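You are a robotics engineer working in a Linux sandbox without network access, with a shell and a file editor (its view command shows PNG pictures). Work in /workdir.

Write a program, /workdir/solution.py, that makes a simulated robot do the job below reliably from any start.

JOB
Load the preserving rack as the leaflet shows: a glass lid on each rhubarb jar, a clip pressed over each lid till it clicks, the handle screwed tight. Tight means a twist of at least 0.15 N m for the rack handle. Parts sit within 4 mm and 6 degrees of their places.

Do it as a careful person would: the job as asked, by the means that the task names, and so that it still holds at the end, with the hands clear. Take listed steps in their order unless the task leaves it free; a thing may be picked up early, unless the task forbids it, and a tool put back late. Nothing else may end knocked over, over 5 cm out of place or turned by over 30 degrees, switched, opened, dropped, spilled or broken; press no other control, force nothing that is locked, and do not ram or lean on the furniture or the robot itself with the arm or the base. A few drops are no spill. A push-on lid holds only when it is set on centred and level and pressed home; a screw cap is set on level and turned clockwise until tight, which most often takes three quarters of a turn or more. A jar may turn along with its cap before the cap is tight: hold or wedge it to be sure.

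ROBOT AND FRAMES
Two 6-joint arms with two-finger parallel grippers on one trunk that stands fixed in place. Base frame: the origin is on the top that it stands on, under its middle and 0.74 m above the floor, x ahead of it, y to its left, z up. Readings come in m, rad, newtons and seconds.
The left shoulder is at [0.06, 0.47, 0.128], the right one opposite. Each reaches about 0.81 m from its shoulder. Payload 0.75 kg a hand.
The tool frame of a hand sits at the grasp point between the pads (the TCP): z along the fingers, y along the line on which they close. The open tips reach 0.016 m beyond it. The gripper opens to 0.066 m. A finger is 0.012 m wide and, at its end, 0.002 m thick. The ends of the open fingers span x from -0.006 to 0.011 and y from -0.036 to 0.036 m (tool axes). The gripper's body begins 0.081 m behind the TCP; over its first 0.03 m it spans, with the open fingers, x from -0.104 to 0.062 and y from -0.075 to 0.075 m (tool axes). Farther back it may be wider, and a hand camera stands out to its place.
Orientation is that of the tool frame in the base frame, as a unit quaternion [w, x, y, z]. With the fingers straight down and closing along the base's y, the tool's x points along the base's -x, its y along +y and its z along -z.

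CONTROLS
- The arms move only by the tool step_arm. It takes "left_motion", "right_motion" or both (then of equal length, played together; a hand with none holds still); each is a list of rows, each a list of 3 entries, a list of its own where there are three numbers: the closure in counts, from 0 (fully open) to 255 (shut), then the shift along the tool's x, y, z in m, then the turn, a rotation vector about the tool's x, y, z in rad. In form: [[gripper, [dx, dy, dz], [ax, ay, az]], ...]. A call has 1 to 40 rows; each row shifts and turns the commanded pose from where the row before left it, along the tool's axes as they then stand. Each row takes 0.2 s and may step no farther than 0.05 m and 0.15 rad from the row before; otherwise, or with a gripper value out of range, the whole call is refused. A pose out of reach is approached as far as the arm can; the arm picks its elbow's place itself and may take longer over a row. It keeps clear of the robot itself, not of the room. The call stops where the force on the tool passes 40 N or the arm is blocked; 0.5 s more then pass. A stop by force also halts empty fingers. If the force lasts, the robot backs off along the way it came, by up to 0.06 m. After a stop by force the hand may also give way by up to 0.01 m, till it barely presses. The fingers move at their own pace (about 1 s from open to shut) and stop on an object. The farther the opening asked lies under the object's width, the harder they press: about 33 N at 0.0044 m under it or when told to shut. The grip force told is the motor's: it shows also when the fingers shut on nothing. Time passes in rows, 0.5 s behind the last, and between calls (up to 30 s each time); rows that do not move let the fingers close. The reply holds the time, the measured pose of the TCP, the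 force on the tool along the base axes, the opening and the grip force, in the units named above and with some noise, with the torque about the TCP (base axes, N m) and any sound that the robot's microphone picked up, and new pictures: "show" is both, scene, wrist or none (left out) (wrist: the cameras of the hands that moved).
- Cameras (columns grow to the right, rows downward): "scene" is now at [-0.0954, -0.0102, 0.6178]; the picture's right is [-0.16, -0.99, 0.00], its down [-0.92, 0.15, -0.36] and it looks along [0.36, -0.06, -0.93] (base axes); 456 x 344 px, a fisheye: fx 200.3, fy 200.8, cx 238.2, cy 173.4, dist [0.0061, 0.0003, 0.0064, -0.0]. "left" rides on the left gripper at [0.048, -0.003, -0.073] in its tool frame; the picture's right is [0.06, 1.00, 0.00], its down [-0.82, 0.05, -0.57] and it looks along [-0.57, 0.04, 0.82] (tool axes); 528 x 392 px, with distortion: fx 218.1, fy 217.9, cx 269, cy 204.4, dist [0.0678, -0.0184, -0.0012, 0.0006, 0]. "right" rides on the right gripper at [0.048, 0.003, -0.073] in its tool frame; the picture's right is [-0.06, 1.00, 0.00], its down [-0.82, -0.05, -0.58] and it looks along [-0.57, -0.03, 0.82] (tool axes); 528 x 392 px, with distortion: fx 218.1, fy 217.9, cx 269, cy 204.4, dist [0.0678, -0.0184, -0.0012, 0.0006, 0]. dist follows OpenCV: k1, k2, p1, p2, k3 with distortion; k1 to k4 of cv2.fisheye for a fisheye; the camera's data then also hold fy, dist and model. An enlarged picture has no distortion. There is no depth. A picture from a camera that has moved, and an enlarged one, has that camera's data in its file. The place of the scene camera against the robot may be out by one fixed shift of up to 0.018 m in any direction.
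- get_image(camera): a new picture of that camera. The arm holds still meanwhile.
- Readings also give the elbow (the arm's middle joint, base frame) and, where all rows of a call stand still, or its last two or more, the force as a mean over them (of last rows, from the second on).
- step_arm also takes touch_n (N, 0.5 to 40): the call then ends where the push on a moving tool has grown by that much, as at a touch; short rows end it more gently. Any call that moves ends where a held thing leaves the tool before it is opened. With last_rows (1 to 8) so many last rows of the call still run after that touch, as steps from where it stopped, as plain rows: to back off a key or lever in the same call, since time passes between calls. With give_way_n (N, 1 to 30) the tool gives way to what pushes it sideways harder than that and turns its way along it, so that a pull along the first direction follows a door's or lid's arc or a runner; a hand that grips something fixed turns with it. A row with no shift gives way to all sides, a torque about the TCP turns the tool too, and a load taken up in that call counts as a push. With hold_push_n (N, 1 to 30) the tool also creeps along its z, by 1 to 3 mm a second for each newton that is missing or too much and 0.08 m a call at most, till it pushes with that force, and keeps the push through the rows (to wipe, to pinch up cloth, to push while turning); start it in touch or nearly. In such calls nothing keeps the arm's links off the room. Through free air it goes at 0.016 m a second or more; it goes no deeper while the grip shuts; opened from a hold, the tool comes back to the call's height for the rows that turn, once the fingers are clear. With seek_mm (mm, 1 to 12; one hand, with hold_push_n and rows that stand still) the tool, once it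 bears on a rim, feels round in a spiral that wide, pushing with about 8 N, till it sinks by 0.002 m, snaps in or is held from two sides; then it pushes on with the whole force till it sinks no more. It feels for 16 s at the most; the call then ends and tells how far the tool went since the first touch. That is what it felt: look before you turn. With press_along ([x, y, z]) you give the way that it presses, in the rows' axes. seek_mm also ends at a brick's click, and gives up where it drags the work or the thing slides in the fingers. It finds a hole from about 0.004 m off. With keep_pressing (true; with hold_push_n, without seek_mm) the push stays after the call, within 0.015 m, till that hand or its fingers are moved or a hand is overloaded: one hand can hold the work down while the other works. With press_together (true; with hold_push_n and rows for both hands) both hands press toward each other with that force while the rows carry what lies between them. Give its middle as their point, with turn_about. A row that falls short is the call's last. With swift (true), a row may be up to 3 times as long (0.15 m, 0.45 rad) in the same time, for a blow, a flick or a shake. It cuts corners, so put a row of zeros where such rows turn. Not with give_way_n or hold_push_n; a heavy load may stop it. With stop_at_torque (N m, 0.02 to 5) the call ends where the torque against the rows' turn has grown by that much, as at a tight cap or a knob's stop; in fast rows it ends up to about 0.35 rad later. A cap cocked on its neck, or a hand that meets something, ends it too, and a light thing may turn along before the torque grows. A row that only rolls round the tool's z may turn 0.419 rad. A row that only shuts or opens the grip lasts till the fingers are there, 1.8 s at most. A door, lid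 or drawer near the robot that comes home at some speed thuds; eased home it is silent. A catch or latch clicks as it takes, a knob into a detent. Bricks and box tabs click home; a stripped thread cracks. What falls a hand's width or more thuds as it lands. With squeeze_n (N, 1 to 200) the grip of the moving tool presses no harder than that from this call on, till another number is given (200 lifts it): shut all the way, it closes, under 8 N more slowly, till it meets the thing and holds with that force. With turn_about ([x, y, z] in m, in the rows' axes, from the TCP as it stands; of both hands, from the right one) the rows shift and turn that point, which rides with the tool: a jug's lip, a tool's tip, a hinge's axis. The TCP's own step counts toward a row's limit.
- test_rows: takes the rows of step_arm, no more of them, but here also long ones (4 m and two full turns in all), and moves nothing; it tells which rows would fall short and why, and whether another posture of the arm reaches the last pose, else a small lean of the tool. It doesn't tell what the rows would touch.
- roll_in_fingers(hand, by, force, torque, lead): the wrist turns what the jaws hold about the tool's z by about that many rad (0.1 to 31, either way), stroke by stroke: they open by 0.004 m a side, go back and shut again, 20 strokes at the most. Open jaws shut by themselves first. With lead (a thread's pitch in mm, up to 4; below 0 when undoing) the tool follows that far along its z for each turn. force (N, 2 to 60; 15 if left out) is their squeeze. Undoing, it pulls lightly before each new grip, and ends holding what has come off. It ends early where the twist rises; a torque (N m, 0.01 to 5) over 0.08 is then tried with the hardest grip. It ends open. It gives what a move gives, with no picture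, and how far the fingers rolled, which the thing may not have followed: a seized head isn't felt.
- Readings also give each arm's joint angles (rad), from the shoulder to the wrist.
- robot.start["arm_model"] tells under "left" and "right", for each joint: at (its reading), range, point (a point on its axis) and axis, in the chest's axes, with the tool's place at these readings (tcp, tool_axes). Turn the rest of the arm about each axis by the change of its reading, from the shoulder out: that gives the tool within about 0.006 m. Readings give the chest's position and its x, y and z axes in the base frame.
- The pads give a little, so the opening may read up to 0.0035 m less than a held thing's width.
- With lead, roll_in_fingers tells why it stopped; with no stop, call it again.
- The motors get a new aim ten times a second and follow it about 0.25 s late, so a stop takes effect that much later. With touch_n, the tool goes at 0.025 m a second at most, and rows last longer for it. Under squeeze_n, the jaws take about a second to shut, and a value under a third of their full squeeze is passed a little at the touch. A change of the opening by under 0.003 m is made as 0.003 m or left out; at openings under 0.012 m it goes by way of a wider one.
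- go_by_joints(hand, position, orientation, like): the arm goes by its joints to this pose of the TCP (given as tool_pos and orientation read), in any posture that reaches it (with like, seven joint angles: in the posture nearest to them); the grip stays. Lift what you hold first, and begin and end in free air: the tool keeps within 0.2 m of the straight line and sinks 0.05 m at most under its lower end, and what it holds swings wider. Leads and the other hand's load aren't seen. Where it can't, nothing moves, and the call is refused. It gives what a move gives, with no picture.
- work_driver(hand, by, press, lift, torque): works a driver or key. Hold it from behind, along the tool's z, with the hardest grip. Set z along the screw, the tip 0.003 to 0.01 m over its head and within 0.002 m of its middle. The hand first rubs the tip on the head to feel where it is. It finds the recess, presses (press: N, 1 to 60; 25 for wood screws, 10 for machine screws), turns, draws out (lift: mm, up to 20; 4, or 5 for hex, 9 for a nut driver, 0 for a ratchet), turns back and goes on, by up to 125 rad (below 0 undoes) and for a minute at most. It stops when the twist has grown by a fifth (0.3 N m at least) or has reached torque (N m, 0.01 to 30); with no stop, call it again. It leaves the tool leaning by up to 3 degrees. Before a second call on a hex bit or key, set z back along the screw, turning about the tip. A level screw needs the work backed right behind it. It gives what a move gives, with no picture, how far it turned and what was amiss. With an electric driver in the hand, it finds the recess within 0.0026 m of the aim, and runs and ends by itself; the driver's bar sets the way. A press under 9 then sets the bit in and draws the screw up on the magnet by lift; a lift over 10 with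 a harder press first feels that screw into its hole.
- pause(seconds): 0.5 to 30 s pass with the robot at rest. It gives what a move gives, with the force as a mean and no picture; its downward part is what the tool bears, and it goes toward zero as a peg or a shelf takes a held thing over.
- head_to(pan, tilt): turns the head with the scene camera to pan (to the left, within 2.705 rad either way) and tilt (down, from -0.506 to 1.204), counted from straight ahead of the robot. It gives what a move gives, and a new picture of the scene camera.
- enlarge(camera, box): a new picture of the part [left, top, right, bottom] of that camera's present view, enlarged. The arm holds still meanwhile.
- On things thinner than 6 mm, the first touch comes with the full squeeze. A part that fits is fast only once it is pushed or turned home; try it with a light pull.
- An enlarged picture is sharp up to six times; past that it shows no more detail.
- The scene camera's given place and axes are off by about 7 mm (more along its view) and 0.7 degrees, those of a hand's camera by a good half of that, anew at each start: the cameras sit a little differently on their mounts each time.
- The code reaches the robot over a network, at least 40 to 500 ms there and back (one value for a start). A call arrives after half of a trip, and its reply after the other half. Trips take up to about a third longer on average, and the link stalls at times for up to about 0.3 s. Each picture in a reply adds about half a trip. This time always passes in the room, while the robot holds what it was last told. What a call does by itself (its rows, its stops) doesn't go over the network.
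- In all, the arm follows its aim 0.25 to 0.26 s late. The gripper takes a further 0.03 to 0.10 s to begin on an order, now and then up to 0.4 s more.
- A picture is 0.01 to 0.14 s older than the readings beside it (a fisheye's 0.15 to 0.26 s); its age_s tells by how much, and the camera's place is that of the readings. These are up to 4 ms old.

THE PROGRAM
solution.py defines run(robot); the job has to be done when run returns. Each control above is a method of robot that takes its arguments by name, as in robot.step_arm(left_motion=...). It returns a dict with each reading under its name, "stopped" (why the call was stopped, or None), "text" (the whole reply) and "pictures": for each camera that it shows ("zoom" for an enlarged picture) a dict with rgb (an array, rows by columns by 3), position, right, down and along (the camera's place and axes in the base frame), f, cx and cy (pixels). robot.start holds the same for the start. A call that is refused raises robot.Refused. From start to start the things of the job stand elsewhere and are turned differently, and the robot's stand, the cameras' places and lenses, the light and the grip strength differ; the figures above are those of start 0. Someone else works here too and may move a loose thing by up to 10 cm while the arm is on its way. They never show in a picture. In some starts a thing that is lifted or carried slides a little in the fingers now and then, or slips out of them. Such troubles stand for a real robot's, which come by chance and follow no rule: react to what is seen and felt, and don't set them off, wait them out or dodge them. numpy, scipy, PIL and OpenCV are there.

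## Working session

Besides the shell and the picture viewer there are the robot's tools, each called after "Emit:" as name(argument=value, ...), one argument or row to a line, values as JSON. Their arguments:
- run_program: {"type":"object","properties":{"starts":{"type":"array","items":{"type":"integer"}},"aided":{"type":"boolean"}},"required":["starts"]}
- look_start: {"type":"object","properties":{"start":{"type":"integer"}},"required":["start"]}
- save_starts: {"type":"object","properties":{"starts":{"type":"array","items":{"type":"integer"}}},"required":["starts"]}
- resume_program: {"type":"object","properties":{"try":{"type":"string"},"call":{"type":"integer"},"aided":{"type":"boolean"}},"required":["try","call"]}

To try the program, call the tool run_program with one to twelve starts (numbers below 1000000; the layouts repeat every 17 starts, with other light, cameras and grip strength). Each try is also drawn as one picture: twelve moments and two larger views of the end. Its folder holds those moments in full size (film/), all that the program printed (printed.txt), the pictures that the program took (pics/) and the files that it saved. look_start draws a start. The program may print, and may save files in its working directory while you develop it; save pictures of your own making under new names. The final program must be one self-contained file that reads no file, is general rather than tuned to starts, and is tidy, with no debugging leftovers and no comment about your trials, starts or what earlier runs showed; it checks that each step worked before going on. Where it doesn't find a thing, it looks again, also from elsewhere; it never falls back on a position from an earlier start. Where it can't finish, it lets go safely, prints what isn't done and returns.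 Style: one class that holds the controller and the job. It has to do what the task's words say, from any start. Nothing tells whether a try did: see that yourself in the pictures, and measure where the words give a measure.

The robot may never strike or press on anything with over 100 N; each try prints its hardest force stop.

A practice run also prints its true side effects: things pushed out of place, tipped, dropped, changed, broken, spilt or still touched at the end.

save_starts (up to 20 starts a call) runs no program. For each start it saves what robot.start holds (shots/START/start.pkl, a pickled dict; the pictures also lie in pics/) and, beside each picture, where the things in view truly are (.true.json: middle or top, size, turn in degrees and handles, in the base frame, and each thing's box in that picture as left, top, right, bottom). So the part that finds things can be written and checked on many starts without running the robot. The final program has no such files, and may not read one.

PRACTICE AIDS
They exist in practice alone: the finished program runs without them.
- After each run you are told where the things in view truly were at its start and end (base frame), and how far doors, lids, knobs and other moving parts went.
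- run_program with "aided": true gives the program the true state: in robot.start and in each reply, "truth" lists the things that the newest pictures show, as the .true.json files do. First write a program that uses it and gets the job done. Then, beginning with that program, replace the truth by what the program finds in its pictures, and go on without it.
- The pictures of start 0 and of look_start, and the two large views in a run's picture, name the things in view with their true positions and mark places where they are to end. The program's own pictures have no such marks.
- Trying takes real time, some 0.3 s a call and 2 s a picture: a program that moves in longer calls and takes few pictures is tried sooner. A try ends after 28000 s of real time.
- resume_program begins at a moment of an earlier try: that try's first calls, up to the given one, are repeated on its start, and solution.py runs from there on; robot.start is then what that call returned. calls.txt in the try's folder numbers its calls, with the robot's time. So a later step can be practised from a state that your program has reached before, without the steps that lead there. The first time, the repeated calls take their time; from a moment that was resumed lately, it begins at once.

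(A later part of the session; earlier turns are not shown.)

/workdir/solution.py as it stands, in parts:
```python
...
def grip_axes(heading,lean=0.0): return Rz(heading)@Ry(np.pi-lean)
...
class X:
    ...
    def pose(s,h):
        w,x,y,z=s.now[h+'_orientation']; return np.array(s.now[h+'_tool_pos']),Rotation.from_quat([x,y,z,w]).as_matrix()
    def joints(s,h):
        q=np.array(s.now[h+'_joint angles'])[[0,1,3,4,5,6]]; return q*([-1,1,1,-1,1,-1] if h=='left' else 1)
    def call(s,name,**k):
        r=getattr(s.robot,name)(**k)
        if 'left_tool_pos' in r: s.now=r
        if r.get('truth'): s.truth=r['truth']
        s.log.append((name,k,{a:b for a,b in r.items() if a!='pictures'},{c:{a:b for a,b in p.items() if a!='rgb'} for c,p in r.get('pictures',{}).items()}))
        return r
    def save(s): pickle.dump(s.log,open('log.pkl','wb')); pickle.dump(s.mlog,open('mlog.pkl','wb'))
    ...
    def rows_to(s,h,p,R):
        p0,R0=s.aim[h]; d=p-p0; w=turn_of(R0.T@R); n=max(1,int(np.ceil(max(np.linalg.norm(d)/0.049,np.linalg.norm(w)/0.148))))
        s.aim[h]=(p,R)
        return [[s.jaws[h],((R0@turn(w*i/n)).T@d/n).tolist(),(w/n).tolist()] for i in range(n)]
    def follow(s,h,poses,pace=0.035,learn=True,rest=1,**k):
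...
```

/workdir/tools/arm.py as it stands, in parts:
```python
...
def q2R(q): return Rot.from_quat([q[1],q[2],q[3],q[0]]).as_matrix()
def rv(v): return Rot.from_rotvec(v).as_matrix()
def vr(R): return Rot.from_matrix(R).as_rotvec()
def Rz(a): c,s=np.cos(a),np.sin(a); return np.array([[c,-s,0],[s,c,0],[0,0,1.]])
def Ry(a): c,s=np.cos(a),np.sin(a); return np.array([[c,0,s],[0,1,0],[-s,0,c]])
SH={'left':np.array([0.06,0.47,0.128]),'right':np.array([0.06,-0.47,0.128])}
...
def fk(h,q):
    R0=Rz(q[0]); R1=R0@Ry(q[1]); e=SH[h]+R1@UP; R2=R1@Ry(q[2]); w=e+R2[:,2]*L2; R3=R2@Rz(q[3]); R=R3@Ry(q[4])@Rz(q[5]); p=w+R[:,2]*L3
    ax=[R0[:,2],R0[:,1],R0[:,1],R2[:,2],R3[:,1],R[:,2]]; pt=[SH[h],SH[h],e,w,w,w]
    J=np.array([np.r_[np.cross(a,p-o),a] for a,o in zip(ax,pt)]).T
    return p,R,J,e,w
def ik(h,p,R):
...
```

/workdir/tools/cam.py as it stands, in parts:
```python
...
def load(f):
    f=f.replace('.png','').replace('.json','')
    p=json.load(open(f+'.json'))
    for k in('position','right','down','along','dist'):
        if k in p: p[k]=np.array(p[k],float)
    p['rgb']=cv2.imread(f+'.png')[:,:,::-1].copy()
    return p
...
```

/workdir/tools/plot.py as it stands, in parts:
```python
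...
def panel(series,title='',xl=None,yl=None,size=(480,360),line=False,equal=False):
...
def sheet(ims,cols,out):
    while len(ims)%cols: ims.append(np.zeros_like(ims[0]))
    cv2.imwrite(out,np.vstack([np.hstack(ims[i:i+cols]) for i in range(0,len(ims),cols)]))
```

View /workdir/view/a.png

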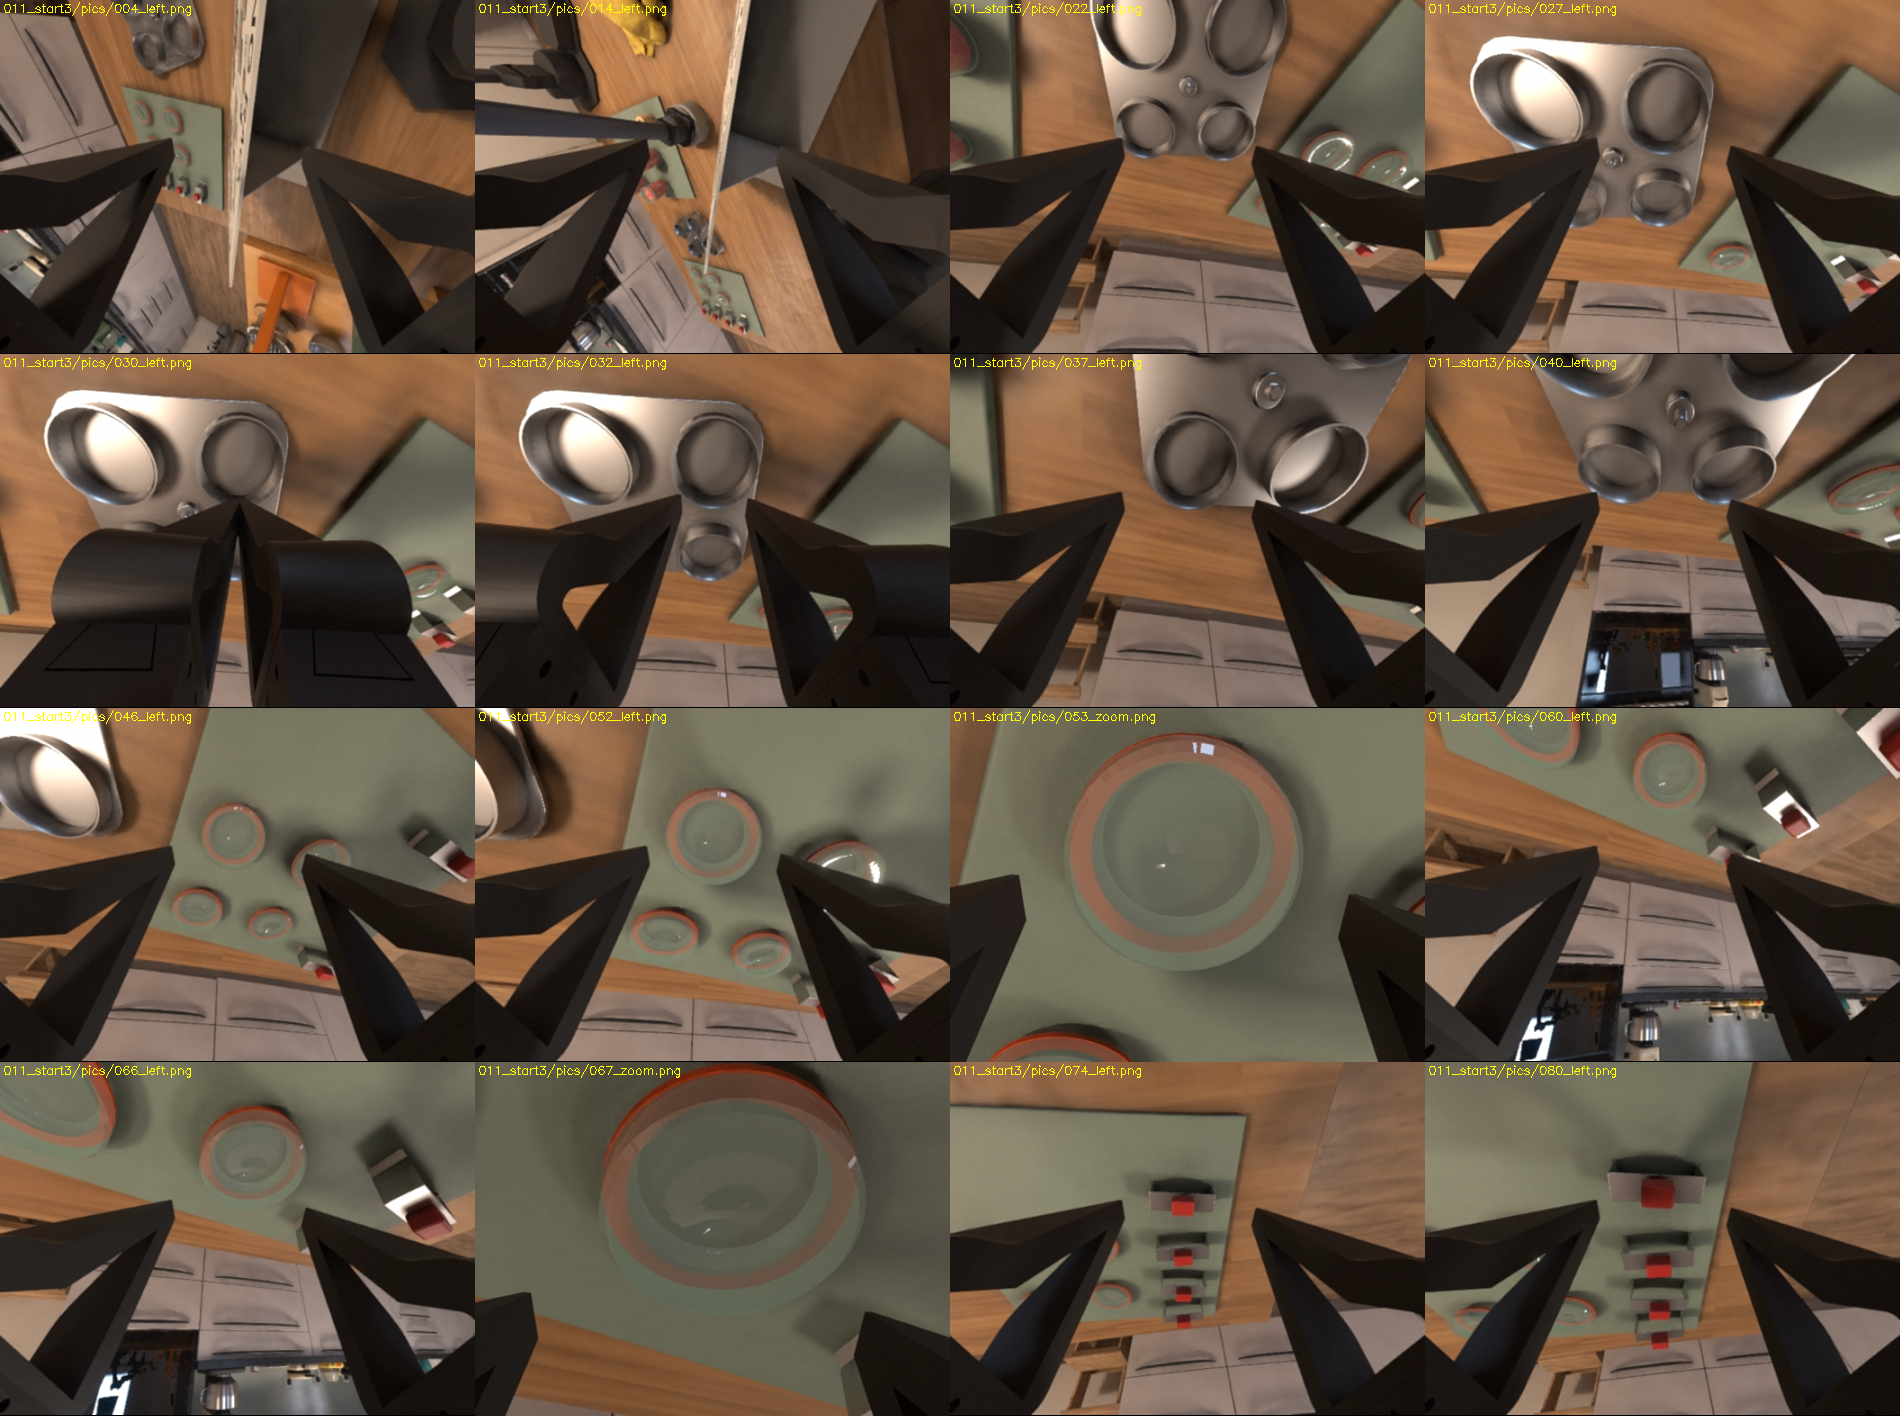

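View /workdir/view/b.png

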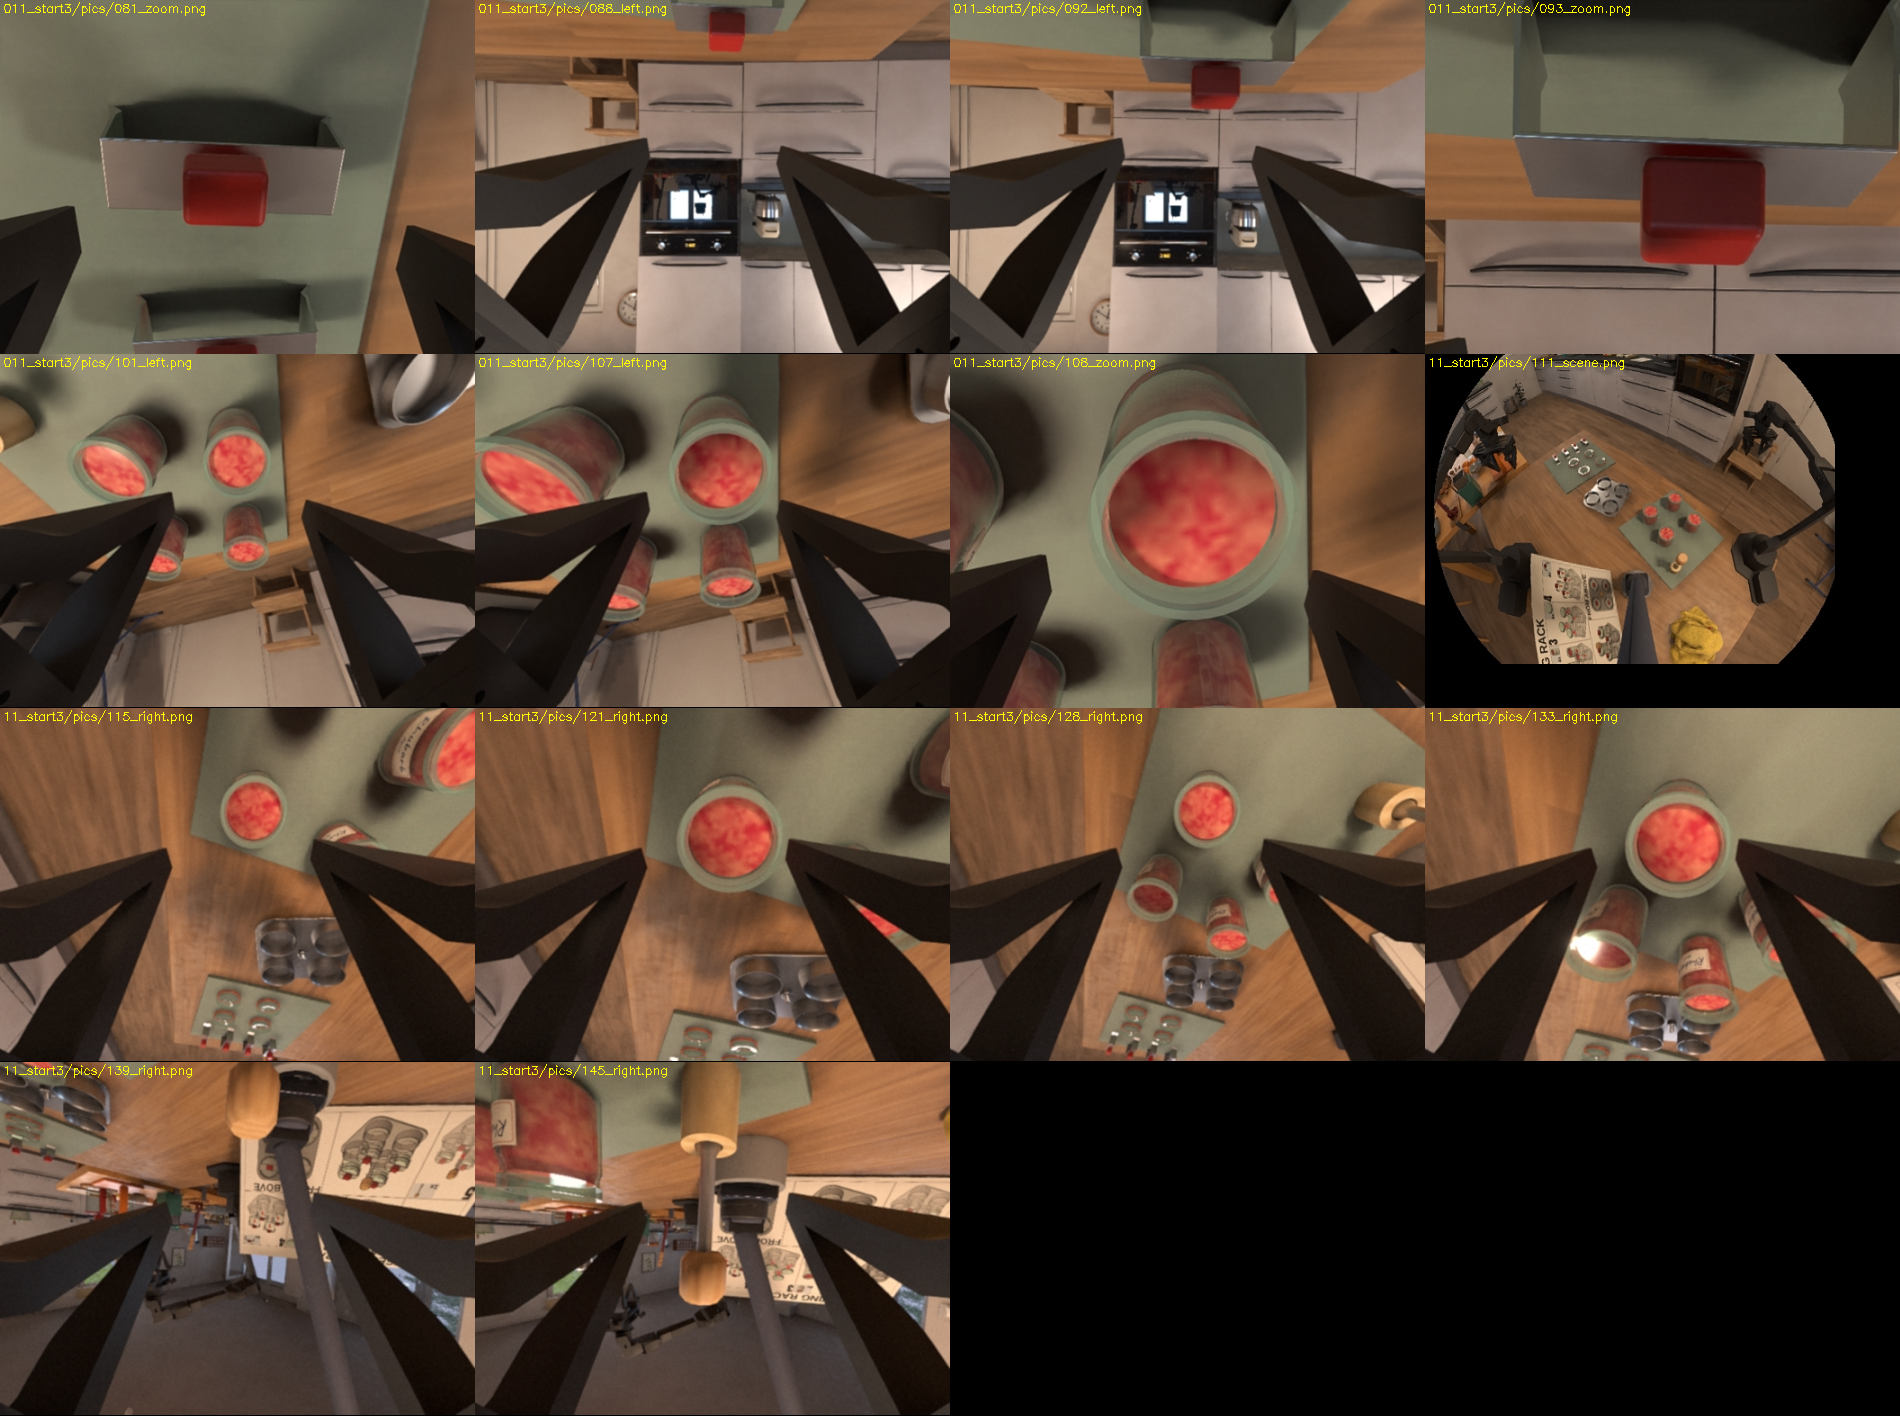

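```bash
cd /workdir; cat > /tmp/m.py <<'E'
import pickle,sys,numpy as np
np.set_printoptions(precision=1, suppress=True, linewidth=220,formatter={'float':lambda x:f'{x:6.1f}'})
run=sys.argv[1]; M=pickle.load(open(run+'/mlog.pkl','rb')); L=pickle.load(open(run+'/log.pkl','rb'))
for m in M[int(sys.argv[2]):int(sys.argv[3])]:
    r=L[m['call']-1][2]
    print(m['call'],m['h'][0],'dq',np.clip((m['q']-m['q0'])*1e3,-999,999)[[0,1,2,4]],'qerr',((m['qm']-m['q'])*1e3),'lag',((m['aim']-m['qm'])*1e3)[[0,1,2,4]],'err',m['err']*1e3,'F',np.array(r[m['h']+'_ft_force']))
E
python3 /tmp/m.py runs/011_start0 0 60
```

```text
1 l dq [   0.7   35.8 -154.4  117.4] qerr [  -0.7    3.2    0.4   -1.6    4.6   -0.6] lag [   1.4   11.8   -7.4   -1.6] err [  -0.4   -0.3   -1.6] F [  -8.3    5.5  -10.5]
2 l dq [-999.0 -705.9  723.3 -243.9] qerr [ -35.4   -8.1    9.7   22.8   -0.1  -26.2] lag [  34.2  -10.1   -3.1   -1.5] err [  -1.1    0.4   -0.1] F [   0.3   -7.2    6.8]
4 l dq [ 258.0    8.0  188.0 -268.9] qerr [  11.0   15.0  -10.0   -6.2    1.9    9.2] lag [  21.8    5.0    6.9   -9.3] err [   0.8   -2.1    0.4] F [  -2.6    1.5    4.5]
6 l dq [ -17.0    9.7 -125.9  100.2] qerr [ -10.0    5.3   15.9    1.3    5.8   -5.8] lag [  27.8   -0.4  -23.0   -9.1] err [  -1.2    1.2   -6.5] F [   0.9    8.0  -21.6]
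7 l dq [  10.0   -5.3  -15.9   -5.8] qerr [   8.0   -4.7   11.9   -9.7    5.8    7.2] lag [  23.8  -25.7  -34.9  -21.0] err [   0.5    3.4   -4.5] F [   0.2    3.9  -28.8]
8 l dq [  -8.0    4.7  -11.9   -5.8] qerr [   4.0    5.3   11.9   -7.7    7.8    1.2] lag [  15.8   -1.0  -46.8  -28.8] err [  -0.6    2.0   -5.9] F [  -0.6    0.9   -6.4]
9 l dq [-823.4  490.9 -352.6  -72.4] qerr [  -1.6    7.1   22.6   10.3   -6.6   -2.0] lag [  -0.4    7.9  -29.6    9.6] err [   1.8   -0.4   -8.7] F [   7.8    3.5  -10.7]
10 l dq [   1.6  -11.9   98.6  -98.3] qerr [  -6.6    4.9  -19.6    4.4   13.3   13.3] lag [   7.7  -27.0    4.0   -9.7] err [  -2.3   -0.2    5.0] F [  -9.2   -6.8    5.9]
11 l dq [   6.6   -4.9   19.6  -13.3] qerr [  -0.6   -8.1   -0.6    1.4   -0.7    0.3] lag [  10.7  -18.9    4.6   -9.1] err [   0.6    0.3    3.0] F [ -10.6   -3.6    6.6]
12 l dq [   0.6    8.1    0.6    0.7] qerr [   1.4   -1.1   -0.6    1.4   -5.7   -6.7] lag [   9.3   12.3    5.3   -2.4] err [  -0.4   -0.9    0.3] F [  -0.7    4.9   10.3]
14 l dq [-122.3  -18.1 -203.9  259.4] qerr [  -2.7    6.1   11.9   -2.8   -5.4  -16.9] lag [   8.0  -17.8  -20.6    8.0] err [  -1.1    0.4   -5.8] F [   0.6   -1.2   -7.5]
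16 l dq [ 999.0  312.8 -373.5  206.4] qerr [   6.2    5.2  -24.5  -16.0   15.6   11.5] lag [   5.8    1.0    3.8  -13.6] err [   0.2   -1.3    5.3] F [  -7.4    8.8   -8.0]
17 l dq [ -27.5  316.5   46.9 -359.8] qerr [   1.5   -0.5    0.1   -2.0   -3.2   -5.5] lag [   0.3    1.4    3.8  -10.4] err [   0.8   -0.2    0.0] F [  -8.7   11.6   -3.2]
19 l dq [ 115.0  -75.3  337.9 -259.0] qerr [  -3.0   12.3  -12.9   -2.0    8.0    4.1] lag [   7.4  -40.8   30.6  -18.4] err [   0.5   -2.5   -1.9] F [  10.3  -10.6    0.4]
20 l dq [   3.0  -12.3   12.9   -8.0] qerr [  -0.0   -3.7   10.1   -2.0   -6.0    2.1] lag [   7.4  -37.1   20.5  -12.4] err [  -1.0    0.8   -1.0] F [  10.8  -10.8    0.4]
21 l dq [   0.0    3.7  -10.1    6.0] qerr [   2.0   -3.7   -0.9   -2.0    2.0    0.1] lag [   5.4   -5.6    7.3   -8.4] err [   0.6    0.6    1.7] F [  -9.0    9.3   -3.4]
22 l dq [  -2.0    3.7    0.9   -2.0] qerr [   2.0   -3.7   -0.9   -0.0   -4.0   -1.9] lag [   1.4    0.3   11.2   -7.3] err [   1.8   -0.5    1.8] F [   1.0   -1.0    3.2]
29 l dq [-216.2  273.7 -433.4  170.3] qerr [   0.2   -0.7    9.4    5.0   -1.3    5.3] lag [  -0.8    1.0   -1.2   -3.0] err [  -0.6    2.0   -2.7] F [  -9.3   14.5   -2.3]
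30 l dq [  -0.2    0.7   -9.4    1.3] qerr [  -1.8    0.3    7.4    2.0   -4.3   -3.7] lag [   1.0    0.6   -8.6    1.3] err [  -1.1    0.6   -2.3] F [  -6.2    8.5   -1.0]
31 l dq [   1.8   -0.3   -7.4    4.3] qerr [  -1.8    0.3   -9.6    2.0    3.7   -3.7] lag [   4.6   -2.3    1.0   -2.3] err [   0.8   -1.8    2.6] F [ -10.4   13.7   -3.1]
32 l dq [   1.8   -0.3    9.6   -3.7] qerr [   1.2    0.3   -4.6   -2.0    3.7    0.3] lag [   5.2   -5.2   19.6  -11.4] err [   0.9   -0.2    1.1] F [   1.8   -5.0    4.4]
34 l dq [ 117.7 -383.8  672.5 -720.3] qerr [  -0.7    1.8    4.5   -2.6   -3.7    0.4] lag [   6.3  -31.9   15.1   -8.3] err [  -1.2    0.5   -2.6] F [   7.8  -10.3   -0.1]
35 l dq [   0.7   -1.8   -4.5    3.7] qerr [   3.3   -3.2    6.5    0.4   -0.7    7.4] lag [   3.0  -28.7   -5.5   -2.1] err [  -0.2    2.0   -0.5] F [  -1.1   -1.4   -6.8]
36 l dq [  -3.3    3.2   -6.5    0.7] qerr [  -0.7   -3.2   -0.5   -2.6    1.3   -1.6] lag [   0.4   -1.7   -5.0   -2.9] err [  -0.1   -0.3    2.0] F [  -5.6    8.4   -3.0]
37 l dq [   0.7    3.2    0.5   -1.3] qerr [  -0.7   -1.2   -0.5    0.4   -3.7   -3.6] lag [   1.9    5.6   -2.8   -1.2] err [   1.0   -0.8    1.6] F [  -1.5    3.4    2.0]
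39 l dq [ 329.1  479.5 -913.3  784.1] qerr [   2.9   12.5  -15.7   -3.0    9.9    7.0] lag [   1.6   -6.9   11.2   -9.1] err [   1.6    0.0   -2.0] F [ -17.6    8.7   -4.3]
40 l dq [  -2.9  -12.5   15.7   -9.9] qerr [   2.9   17.5  -11.7   -3.0    6.9   -0.0] lag [  -4.1  -54.4   37.0  -22.0] err [   1.5    0.4   -5.5] F [  11.7   -6.4    0.3]
41 l dq [  -2.9  -17.5   11.7   -6.9] qerr [  -1.1   -1.5    7.3   -0.0   -6.1   -3.0] lag [  -4.1  -52.9   29.7  -15.9] err [  -0.5    0.2   -1.2] F [  20.7  -11.3    2.6]
42 l dq [   1.1    1.5   -7.3    6.1] qerr [  -1.1   -3.5    9.3   -0.0   -6.1   -3.0] lag [  -1.8  -38.2    6.4   -3.8] err [  -0.6    0.2   -1.0] F [   8.8   -4.5   -1.2]
44 l dq [   1.1  124.6  -26.8  -97.4] qerr [  -1.1  -26.6   17.8    2.0   -1.6    3.0] lag [   0.4    7.2  -11.4   -8.2] err [  -2.0    1.2    9.5] F [ -18.1    8.8   -1.6]
45 l dq [   1.1   26.6  -17.8    1.6] qerr [  -1.1    1.4   -1.2   -0.0   -3.6   -2.0] lag [   2.7    5.8  -10.2   -2.3] err [   0.8   -0.9    0.2] F [ -19.2   11.0   -2.1]
46 l dq [   1.1   -1.4    1.2    3.6] qerr [  -1.1    1.4  -10.2   -0.0    8.4   -2.0] lag [   4.4   -6.4    4.1   -7.1] err [   0.4   -0.6    2.2] F [ -18.0    9.7   -2.5]
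47 l dq [   1.1   -1.4   10.2   -8.4] qerr [  -1.1    1.4   -6.2   -0.0    0.4   -2.0] lag [   5.6  -18.6   20.2  -13.5] err [   1.2   -0.9    0.7] F [   9.3   -5.8    4.2]
50 l dq [   1.1  -18.7  -96.0  119.0] qerr [   7.9   16.7    1.0   -2.0   -6.0    5.0] lag [  -2.3  -43.8    5.2   -1.5] err [   2.1    3.2   -9.8] F [  -5.2    3.8   -6.3]
51 l dq [  95.5  -57.7  124.8 -602.4] qerr [  -8.5    5.7  -10.8    3.0   17.4   -7.0] lag [   6.2  -37.2   30.0  -24.9] err [  -2.5   -4.1   -1.0] F [  16.0   -8.5    2.8]
52 l dq [   8.5   -5.7   10.8  -17.4] qerr [   2.5    3.7    3.2   -5.0   -1.6    7.0] lag [   3.7  -53.2   26.8  -23.3] err [   0.0    0.9   -3.3] F [  22.2  -11.1    0.8]
53 l dq [  -2.5   -3.7   -3.2    1.6] qerr [   2.5   -3.3    6.2   -5.0   -8.6    7.0] lag [  -1.3  -49.9    9.4  -12.3] err [   0.6    0.9    0.1] F [  -0.8    0.2   -6.2]
54 l dq [  -2.5    3.3   -6.2    8.6] qerr [  -1.5   -3.3    3.2    7.0   -3.6  -10.0] lag [  -1.3  -21.6    3.4   -5.1] err [  -0.4   -0.2    1.1] F [  -9.4    5.3   -3.9]
56 l dq [   1.5  142.3  -58.4  -80.1] qerr [  -4.5  -18.3    9.4    5.0   -1.9   -9.0] lag [   4.8    1.8   -6.0   -9.2] err [  -1.4   -1.7    8.5] F [ -15.3    5.8    1.2]
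57 l dq [   4.5   18.3   -9.4    1.9] qerr [   0.5    3.7   -0.6   -2.0    0.1   10.0] lag [   6.8   -1.9   -5.5   -6.6] err [   0.2   -0.3   -2.1] F [ -20.2    6.7   -0.5]
58 l dq [  -0.5   -3.7    0.6   -0.1] qerr [   0.5    3.7   -4.6   -2.0   -1.9   -0.0] lag [   5.8  -33.4    1.1   -4.9] err [   1.3   -0.1   -0.3] F [  11.4   -6.3   -0.7]
59 l dq [  -0.5   -3.7    4.6    1.9] qerr [   0.5    3.7   -2.6   -2.0    2.1   -0.0] lag [   4.8  -39.3   15.7   -4.3] err [   0.5    0.6   -1.2] F [  16.8   -7.6   -1.0]
62 l dq [  -0.5  -32.6  -77.6  107.0] qerr [   2.5    5.6    7.6    3.0    1.0   -0.0] lag [   1.8  -45.0   -6.0   -4.6] err [  -1.2    2.1   -7.1] F [  -3.4    1.6   -6.6]
63 l dq [ 322.7 -125.3   -3.2  627.8] qerr [   0.3   -0.7    8.2   -3.4   -9.8    0.4] lag [   2.9  -14.2  -14.2    5.2] err [   0.5   -0.7   -2.1] F [ -11.1    0.6   -4.2]
64 l dq [  -0.3    0.7   -8.2    9.8] qerr [   0.3   -0.7    0.2    1.6    2.2    0.4] lag [   2.3  -13.5  -14.4    3.0] err [  -0.3    0.4    0.3] F [ -15.7    1.3   -6.8]
66 l dq [ -36.1  129.5  -86.6  -47.6] qerr [  -0.9  -16.5    7.6    0.4    0.6   -0.5] lag [  -0.5    3.0  -22.0   -3.6] err [  -1.0   -0.4    7.3] F [ -22.7    3.1   -1.8]
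67 l dq [   0.9   16.5   -7.6   -0.6] qerr [  -0.9    1.5   -6.4    0.4   -2.4   -0.5] lag [   1.3    1.6  -15.5   -1.2] err [   1.9   -0.8    1.3] F [ -24.6    2.7   -5.4]
68 l dq [   0.9   -1.5    6.4    2.4] qerr [  -0.9    3.5    9.6    0.4   -2.4   -0.5] lag [   3.2  -13.0  -11.1    4.9] err [  -1.6   -0.3   -4.4] F [  14.0   -2.8    3.2]
69 l dq [   0.9   -3.5   -9.6    2.4] qerr [   1.1    1.5  -18.4    0.4   11.6    0.5] lag [   3.0  -33.4   -6.7   -4.3] err [   1.4    0.1    5.2] F [ -11.1    0.8   -6.8]
72 l dq [  34.7 -130.3  104.8   33.8] qerr [   0.3   15.3   -3.8    0.6   -7.8    0.4] lag [   3.9  -48.6   11.1    3.5] err [   2.5   -0.4   -7.3] F [  24.0   -3.1    1.9]
73 l dq [ -58.5  120.6  135.1 -939.4] qerr [  -2.5  -24.6   18.9    3.8    0.4   -2.5] lag [   2.4    6.0  -21.8   -2.9] err [  -3.5   -1.7    9.1] F [ -14.1    2.1    2.4]
74 l dq [   2.5   24.6  -18.9   -0.4] qerr [  -2.5   -0.6    2.9   -5.2   -1.6    2.5] lag [   7.3    6.5  -24.8   -1.3] err [  -1.0   -2.4   -0.6] F [ -17.9    1.7    1.2]
75 l dq [   2.5    0.6   -2.9    1.6] qerr [   0.5    6.4  -11.1    1.8   -1.6   -1.5] lag [   8.3    0.1  -13.7    2.8] err [   1.8    0.1   -0.5] F [ -20.0    2.1    0.6]
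76 l dq [  -0.5   -6.4   11.1    1.6] qerr [   0.5    6.4  -11.1    8.8    5.4  -11.5] lag [   7.2  -36.3   11.4   -0.2] err [   1.1    0.2   -1.1] F [  13.7   -2.2   -1.7]
78 l dq [ -27.7  178.7 -194.5  -19.6] qerr [   1.7  -10.7   23.5  -13.6   -8.4   16.6] lag [   2.1    4.4  -26.2    3.3] err [  -1.5    1.5   -1.1] F [ -20.0    3.0    3.5]
79 l dq [  -1.7   10.7  -23.5    8.4] qerr [  -2.3   11.3  -25.5   18.4    9.6  -20.4] lag [   4.4   -7.0   -0.7   -0.3] err [   1.3   -1.7    0.3] F [ -20.9    1.7    3.7]
80 l dq [   2.3  -11.3   25.5   -9.6] qerr [  -0.3   13.3   -4.5   -8.6    2.6    6.6] lag [   7.0  -50.3   17.8   -9.0] err [  -0.1   -1.4   -6.5] F [  20.7   -3.1   -4.0]
81 l dq [   0.3  -13.3    4.5   -2.6] qerr [  -0.3   11.3   -2.5    4.4   -1.4   -6.4] lag [   7.6  -61.7   20.3   -7.6] err [   0.2    0.7   -7.2] F [  24.1   -3.0   -6.7]
84 l dq [  27.5 -196.4  208.1   15.6] qerr [   4.5  -10.6    7.9   -0.2    0.4    7.5] lag [   4.4  -51.1   12.4   -2.0] err [  -0.6    3.1    3.7] F [  20.9   -3.7   -3.9]
85 l dq [-723.9 -600.3  400.7  804.6] qerr [   5.9  -23.7    8.3   -7.6   -7.6   11.1] lag [  -5.4    2.7   -9.9    5.6] err [  -0.5    2.2    9.0] F [  -8.5    9.6   -6.3]
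```

```bash
cd /workdir; cat > /tmp/m2.py <<'E'
import pickle,sys,numpy as np,glob; sys.path.insert(0,'tools')
from arm import *; from plot import *
ims=[]
for h in('left','right'):
  S=[[],[],[],[],[],[]]
  for run in sorted(glob.glob('runs/011_*')):
    if run.endswith('t0'): continue
    M=pickle.load(open(run+'/mlog.pkl','rb')); X=[]
    for m in M:
        if m['h']!=h: continue
        p,R,J,e,w=fk(h,m['qm']); u=Rz(m['qm'][0])[:,0]; s=SH[h]
        g=[0,(0.6*(e-s)+0.3*(w-s)+0.1*(p-s))@u*0+((e-s)*0.9+(w-s)*1.0+(p-s)*0.5)@u/2.4,((w-e)*1.0+(p-e)*0.5)@u/1.5,0,(p-w)@u,0]; g[0]=g[1];g[3]=g[4];g[5]=g[4]
        X.append(np.r_[g,m['aim']-m['qm'],(m['qm']-m['q0'])*m['way']])
    X=np.array(X)
    for i in range(6): k=X[:,12+i]>0.008; S[i].append((X[k,i],X[k,6+i]*1e3))
  ims+=[panel(S[i],f'{h} joint {i} lag vs lever') for i in range(6)]
sheet(ims,4,'view/a.png')
E
python3 /tmp/m2.py
```

```text
(no output)
```

View /workdir/view/a.png

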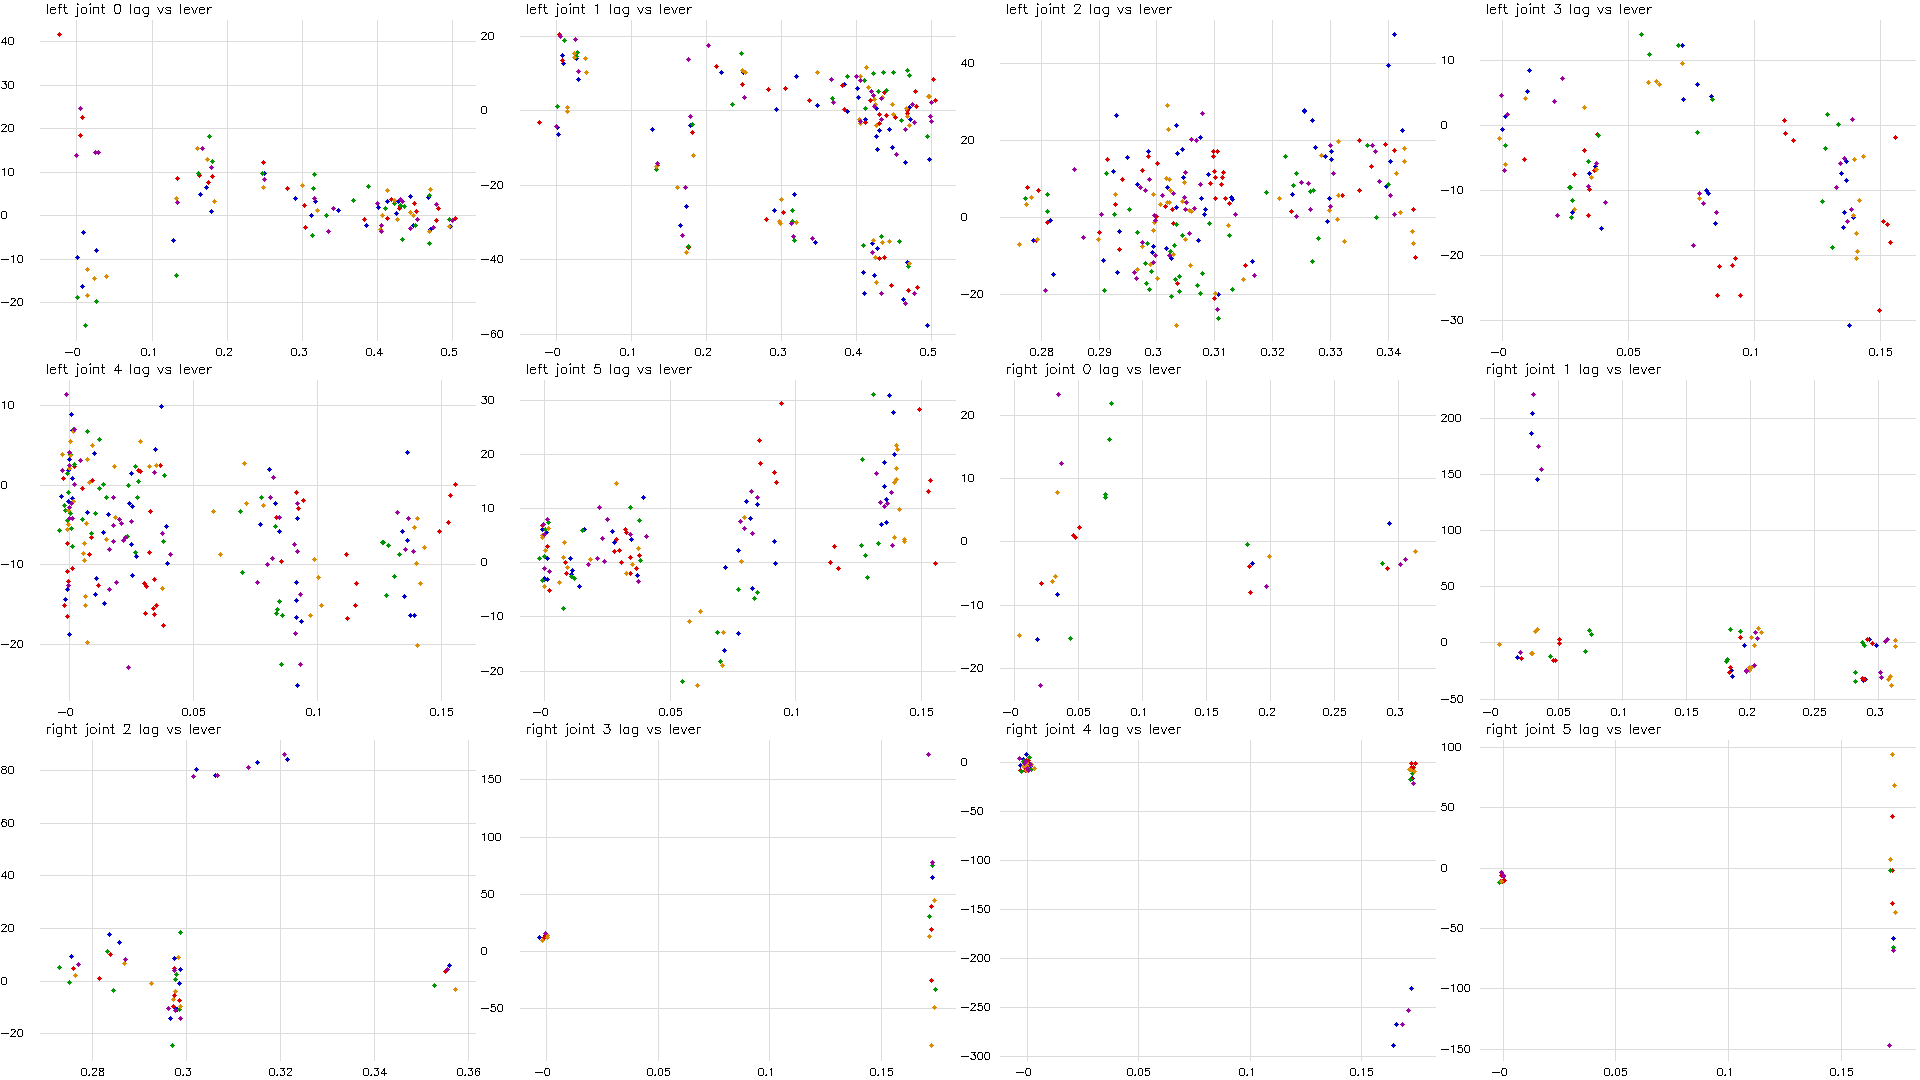

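```bash
cd /workdir; cat > /tmp/m3.py <<'E'
import pickle,sys,numpy as np,glob; sys.path.insert(0,'tools'); sys.path.insert(0,'dev')
import m as MM
from arm import *; from plot import *
from scipy.optimize import least_squares
h='left'; ims=[]; S=[[] for i in range(6)]
for s in (3,4,10,28,31):
    run=f'runs/011_start{s}'; st=pickle.load(open(f'shots/{s}/start.pkl','rb')); p0=np.array(st[h+'_tool_pos']); R0=q2R(st[h+'_orientation'])
    M=[m for m in pickle.load(open(run+'/mlog.pkl','rb')) if m['h']==h]
    A=[MM.fk(h,m['aim']) for m in M]; G=[]
    for m in M:
        p,R,J,e,w=fk(h,m['qm']); u=Rz(m['qm'][0])[:,0]; sh=SH[h]
        G.append([0,((e-sh)*0.9+(w-sh)*1.0+(p-sh)*0.5)@u/2.4,((w-e)*1.0+(p-e)*0.5)@u/1.5,np.cross(p-w,[0,0,-1])@J[3:,3],np.cross(p-w,[0,0,-1])@J[3:,4],0])
    G=np.array(G); way=np.array([m['way'] for m in M]); ok=np.array([(m['qm']-m['q0'])*m['way']>0.006 for m in M])&(np.abs(way)>.99)
    def lag(x):
        D=rv(x[3:6]); return np.array([MM.ik(h,p0+x[:3]+D@(a[0]-p0),D@a[1],m['qm'])-m['qm'] for a,m in zip(A,M)])
    def mod(x): P=x[6:].reshape(3,6); return way*(P[0]+P[1]*np.abs(G))-P[2]*G
    f=lambda x:np.r_[((lag(x)-mod(x))*ok).ravel()*1e3,x[12:18]*[1e3,1,1e3,1e2,1e2,1e3],x[18:]*[1e3,1,1,1,1,1e3]]
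    r=least_squares(f,np.zeros(24),loss='soft_l1',f_scale=2); x=r.x
    print(s,'offset',x[:6]*1e3,'start tilt',vr(R0@Ry(np.pi).T)*1e3); print(x[6:].reshape(3,6)*1e3)
    E=lag(x)-mod(x); print('res',[round(1e3*E[ok[:,i],i].std(),1) for i in range(6)])
    for i in range(6): S[i].append((np.clip(np.array([(m['qm']-m['q0'])[i] for m in M])[ok[:,i]],-.2,.2),lag(x)[ok[:,i],i]*1e3))
sheet([panel(S[i],f'joint {i} lag vs travel') for i in range(6)],3,'view/a.png')
E
python3 /tmp/m3.py
```

```text
3 offset [ -0.7058  -0.0489   3.7895  -8.0992 -12.2384  -2.115 ] start tilt [4.     9.9999 4.    ]
[[  3.7236   8.213    7.6084   1.6422   0.2209   2.2234]
 [  0.      33.4972  -0.091   11.2178  29.1653   0.    ]
 [  0.      54.302   27.9699  51.4592 117.1358   0.    ]]
res [np.float64(4.0), np.float64(5.1), np.float64(8.3), np.float64(5.3), np.float64(5.1), np.float64(7.4)]
4 offset [ -0.8288   0.3527   3.9714  -5.1567 -11.0357  -1.4872] start tilt [ 6.  4. -2.]
[[ 2.5967 10.7798  8.0453  2.2105  3.1105  2.6435]
 [-0.     29.7987 -0.073  -2.5656  7.3339 -0.    ]
 [-0.     60.9977 15.0672 15.7353 39.9367  0.    ]]
res [np.float64(3.5), np.float64(4.4), np.float64(6.6), np.float64(3.6), np.float64(4.6), np.float64(3.6)]
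10 offset [  0.1827   0.0848   5.2738  -5.4131 -16.0276  -0.3196] start tilt [ 5.9999  7.9999 -2.    ]
[[  2.6189   7.2674   7.7386   1.7064   5.407    2.353 ]
 [ -0.      31.1644  -0.1791 -12.3403 -21.1433   0.    ]
 [ -0.      65.6605  19.1797  39.4628  33.4541   0.    ]]
res [np.float64(3.5), np.float64(4.8), np.float64(8.7), np.float64(4.9), np.float64(5.3), np.float64(5.3)]
28 offset [ -0.1335  -0.6336   5.3663  -5.1694 -14.0454  -0.5981] start tilt [ 2.  8. -2.]
[[  1.6941   9.448    6.4406   1.4314   3.7887   2.1231]
 [ -0.      29.9118   0.2424  20.9011 -15.4941   0.    ]
 [  0.      62.4999  22.1477  43.6632  30.0659   0.    ]]
res [np.float64(2.2), np.float64(3.5), np.float64(5.4), np.float64(5.6), np.float64(4.2), np.float64(5.4)]
31 offset [ -0.4418   0.4291   5.5049  -3.6878 -15.203   -0.8464] start tilt [4.     9.9999 0.    ]
[[ 2.5264  7.1373  7.8985  1.9447  3.732   3.8123]
 [ 0.     32.0645  0.0728 16.9142 -6.2323 -0.    ]
 [ 0.     59.55   23.7047 35.3694 23.9287  0.    ]]
res [np.float64(2.8), np.float64(4.2), np.float64(7.1), np.float64(4.9), np.float64(4.6), np.float64(5.7)]
```

View /workdir/view/a.png

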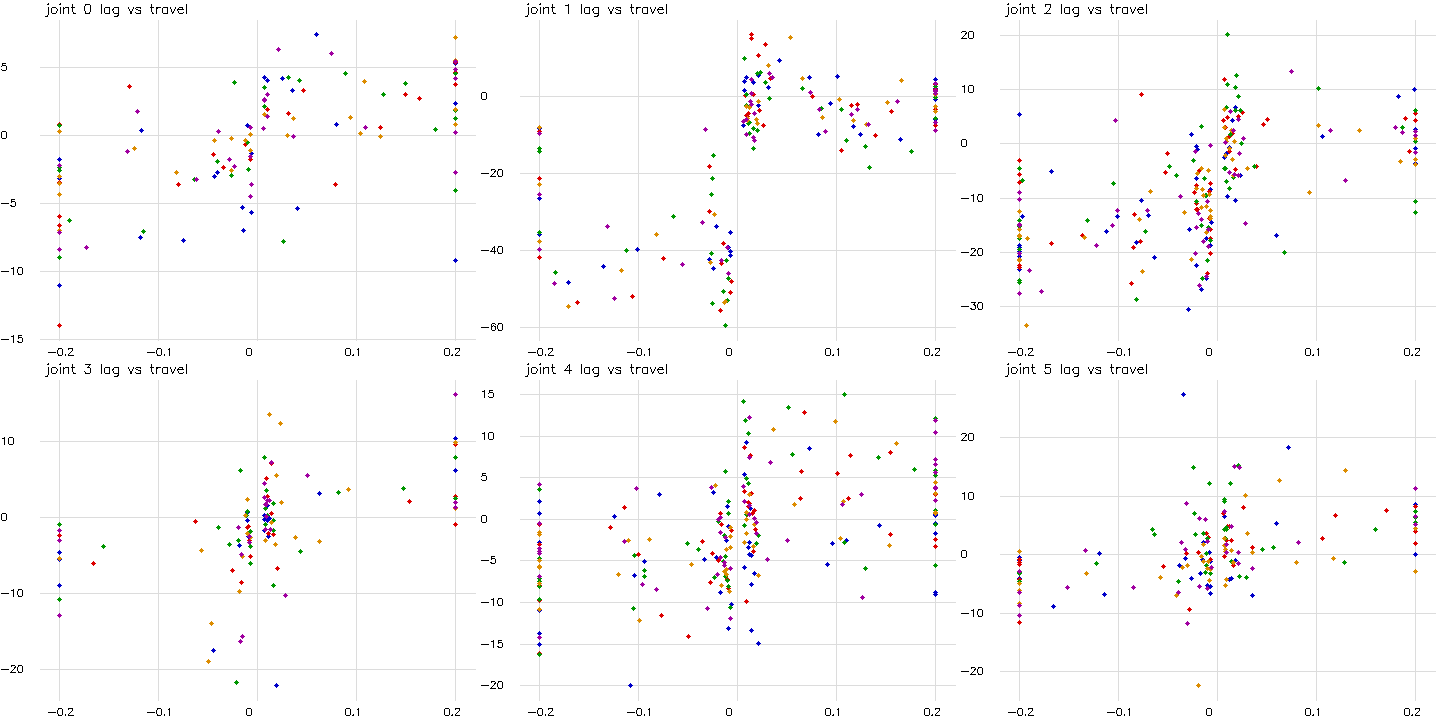

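```bash
cd /workdir; cat > dev/e7.py <<'E'
def run(robot):
    x=X(robot); d=np.radians; out=[]
    tg={'left':(np.array([0.39,0.10,0.13]),grip_axes(d(-48))),'right':(np.array([0.60,-0.35,0.10]),grip_axes(d(12),d(10)))}
    x.follow('left',[(x.pose('left')[0]*[1,1,0]+[0,0,0.33],grip_axes(0,d(10))),((0.40,0.10,0.32),grip_axes(d(-45),d(10))),(tg['left'][0]+[0,0,0.03],tg['left'][1])])
    q0={}
    for h,(p,R) in tg.items():
        t=x.now['time_s']; q=Rotation.from_matrix(R).as_quat()
        r=x.call('go_by_joints',hand=h,position=p.tolist(),orientation=[q[3],q[0],q[1],q[2]]); x.aim[h]=(p,R); q0[h]=ik(h,p,R,x.joints(h))
        print(h,r['time_s']-t,(x.joints(h)-q0[h])*1e3,(x.pose(h)[0]-p)*1e3)
    for j in (1,2,4,0,3,5):
        a={1:8,2:4}.get(j,3)
        for s in [1,2,3,4,5,6,5,4,3,2,1,0,-1,-2,-3,-4,-5,-6,-5,-4,-3,-2,-1,0,0,6,6,-6,-6,0][:30 if j in(1,2,4) else 12]:
            dq=np.eye(6)[j]*a*s*1e-3
            r=x.call('step_arm',**{h+'_motion':x.rows_to(h,*fk(h,q0[h]+dq)) for h in tg})
            out.append([j,a*s]+[v for h in tg for v in (x.joints(h)-q0[h])*1e3])
    np.save('out.npy',out); x.save()
E
cat dev/m.py dev/e7.py > solution.py
```

```text
(no output)
```

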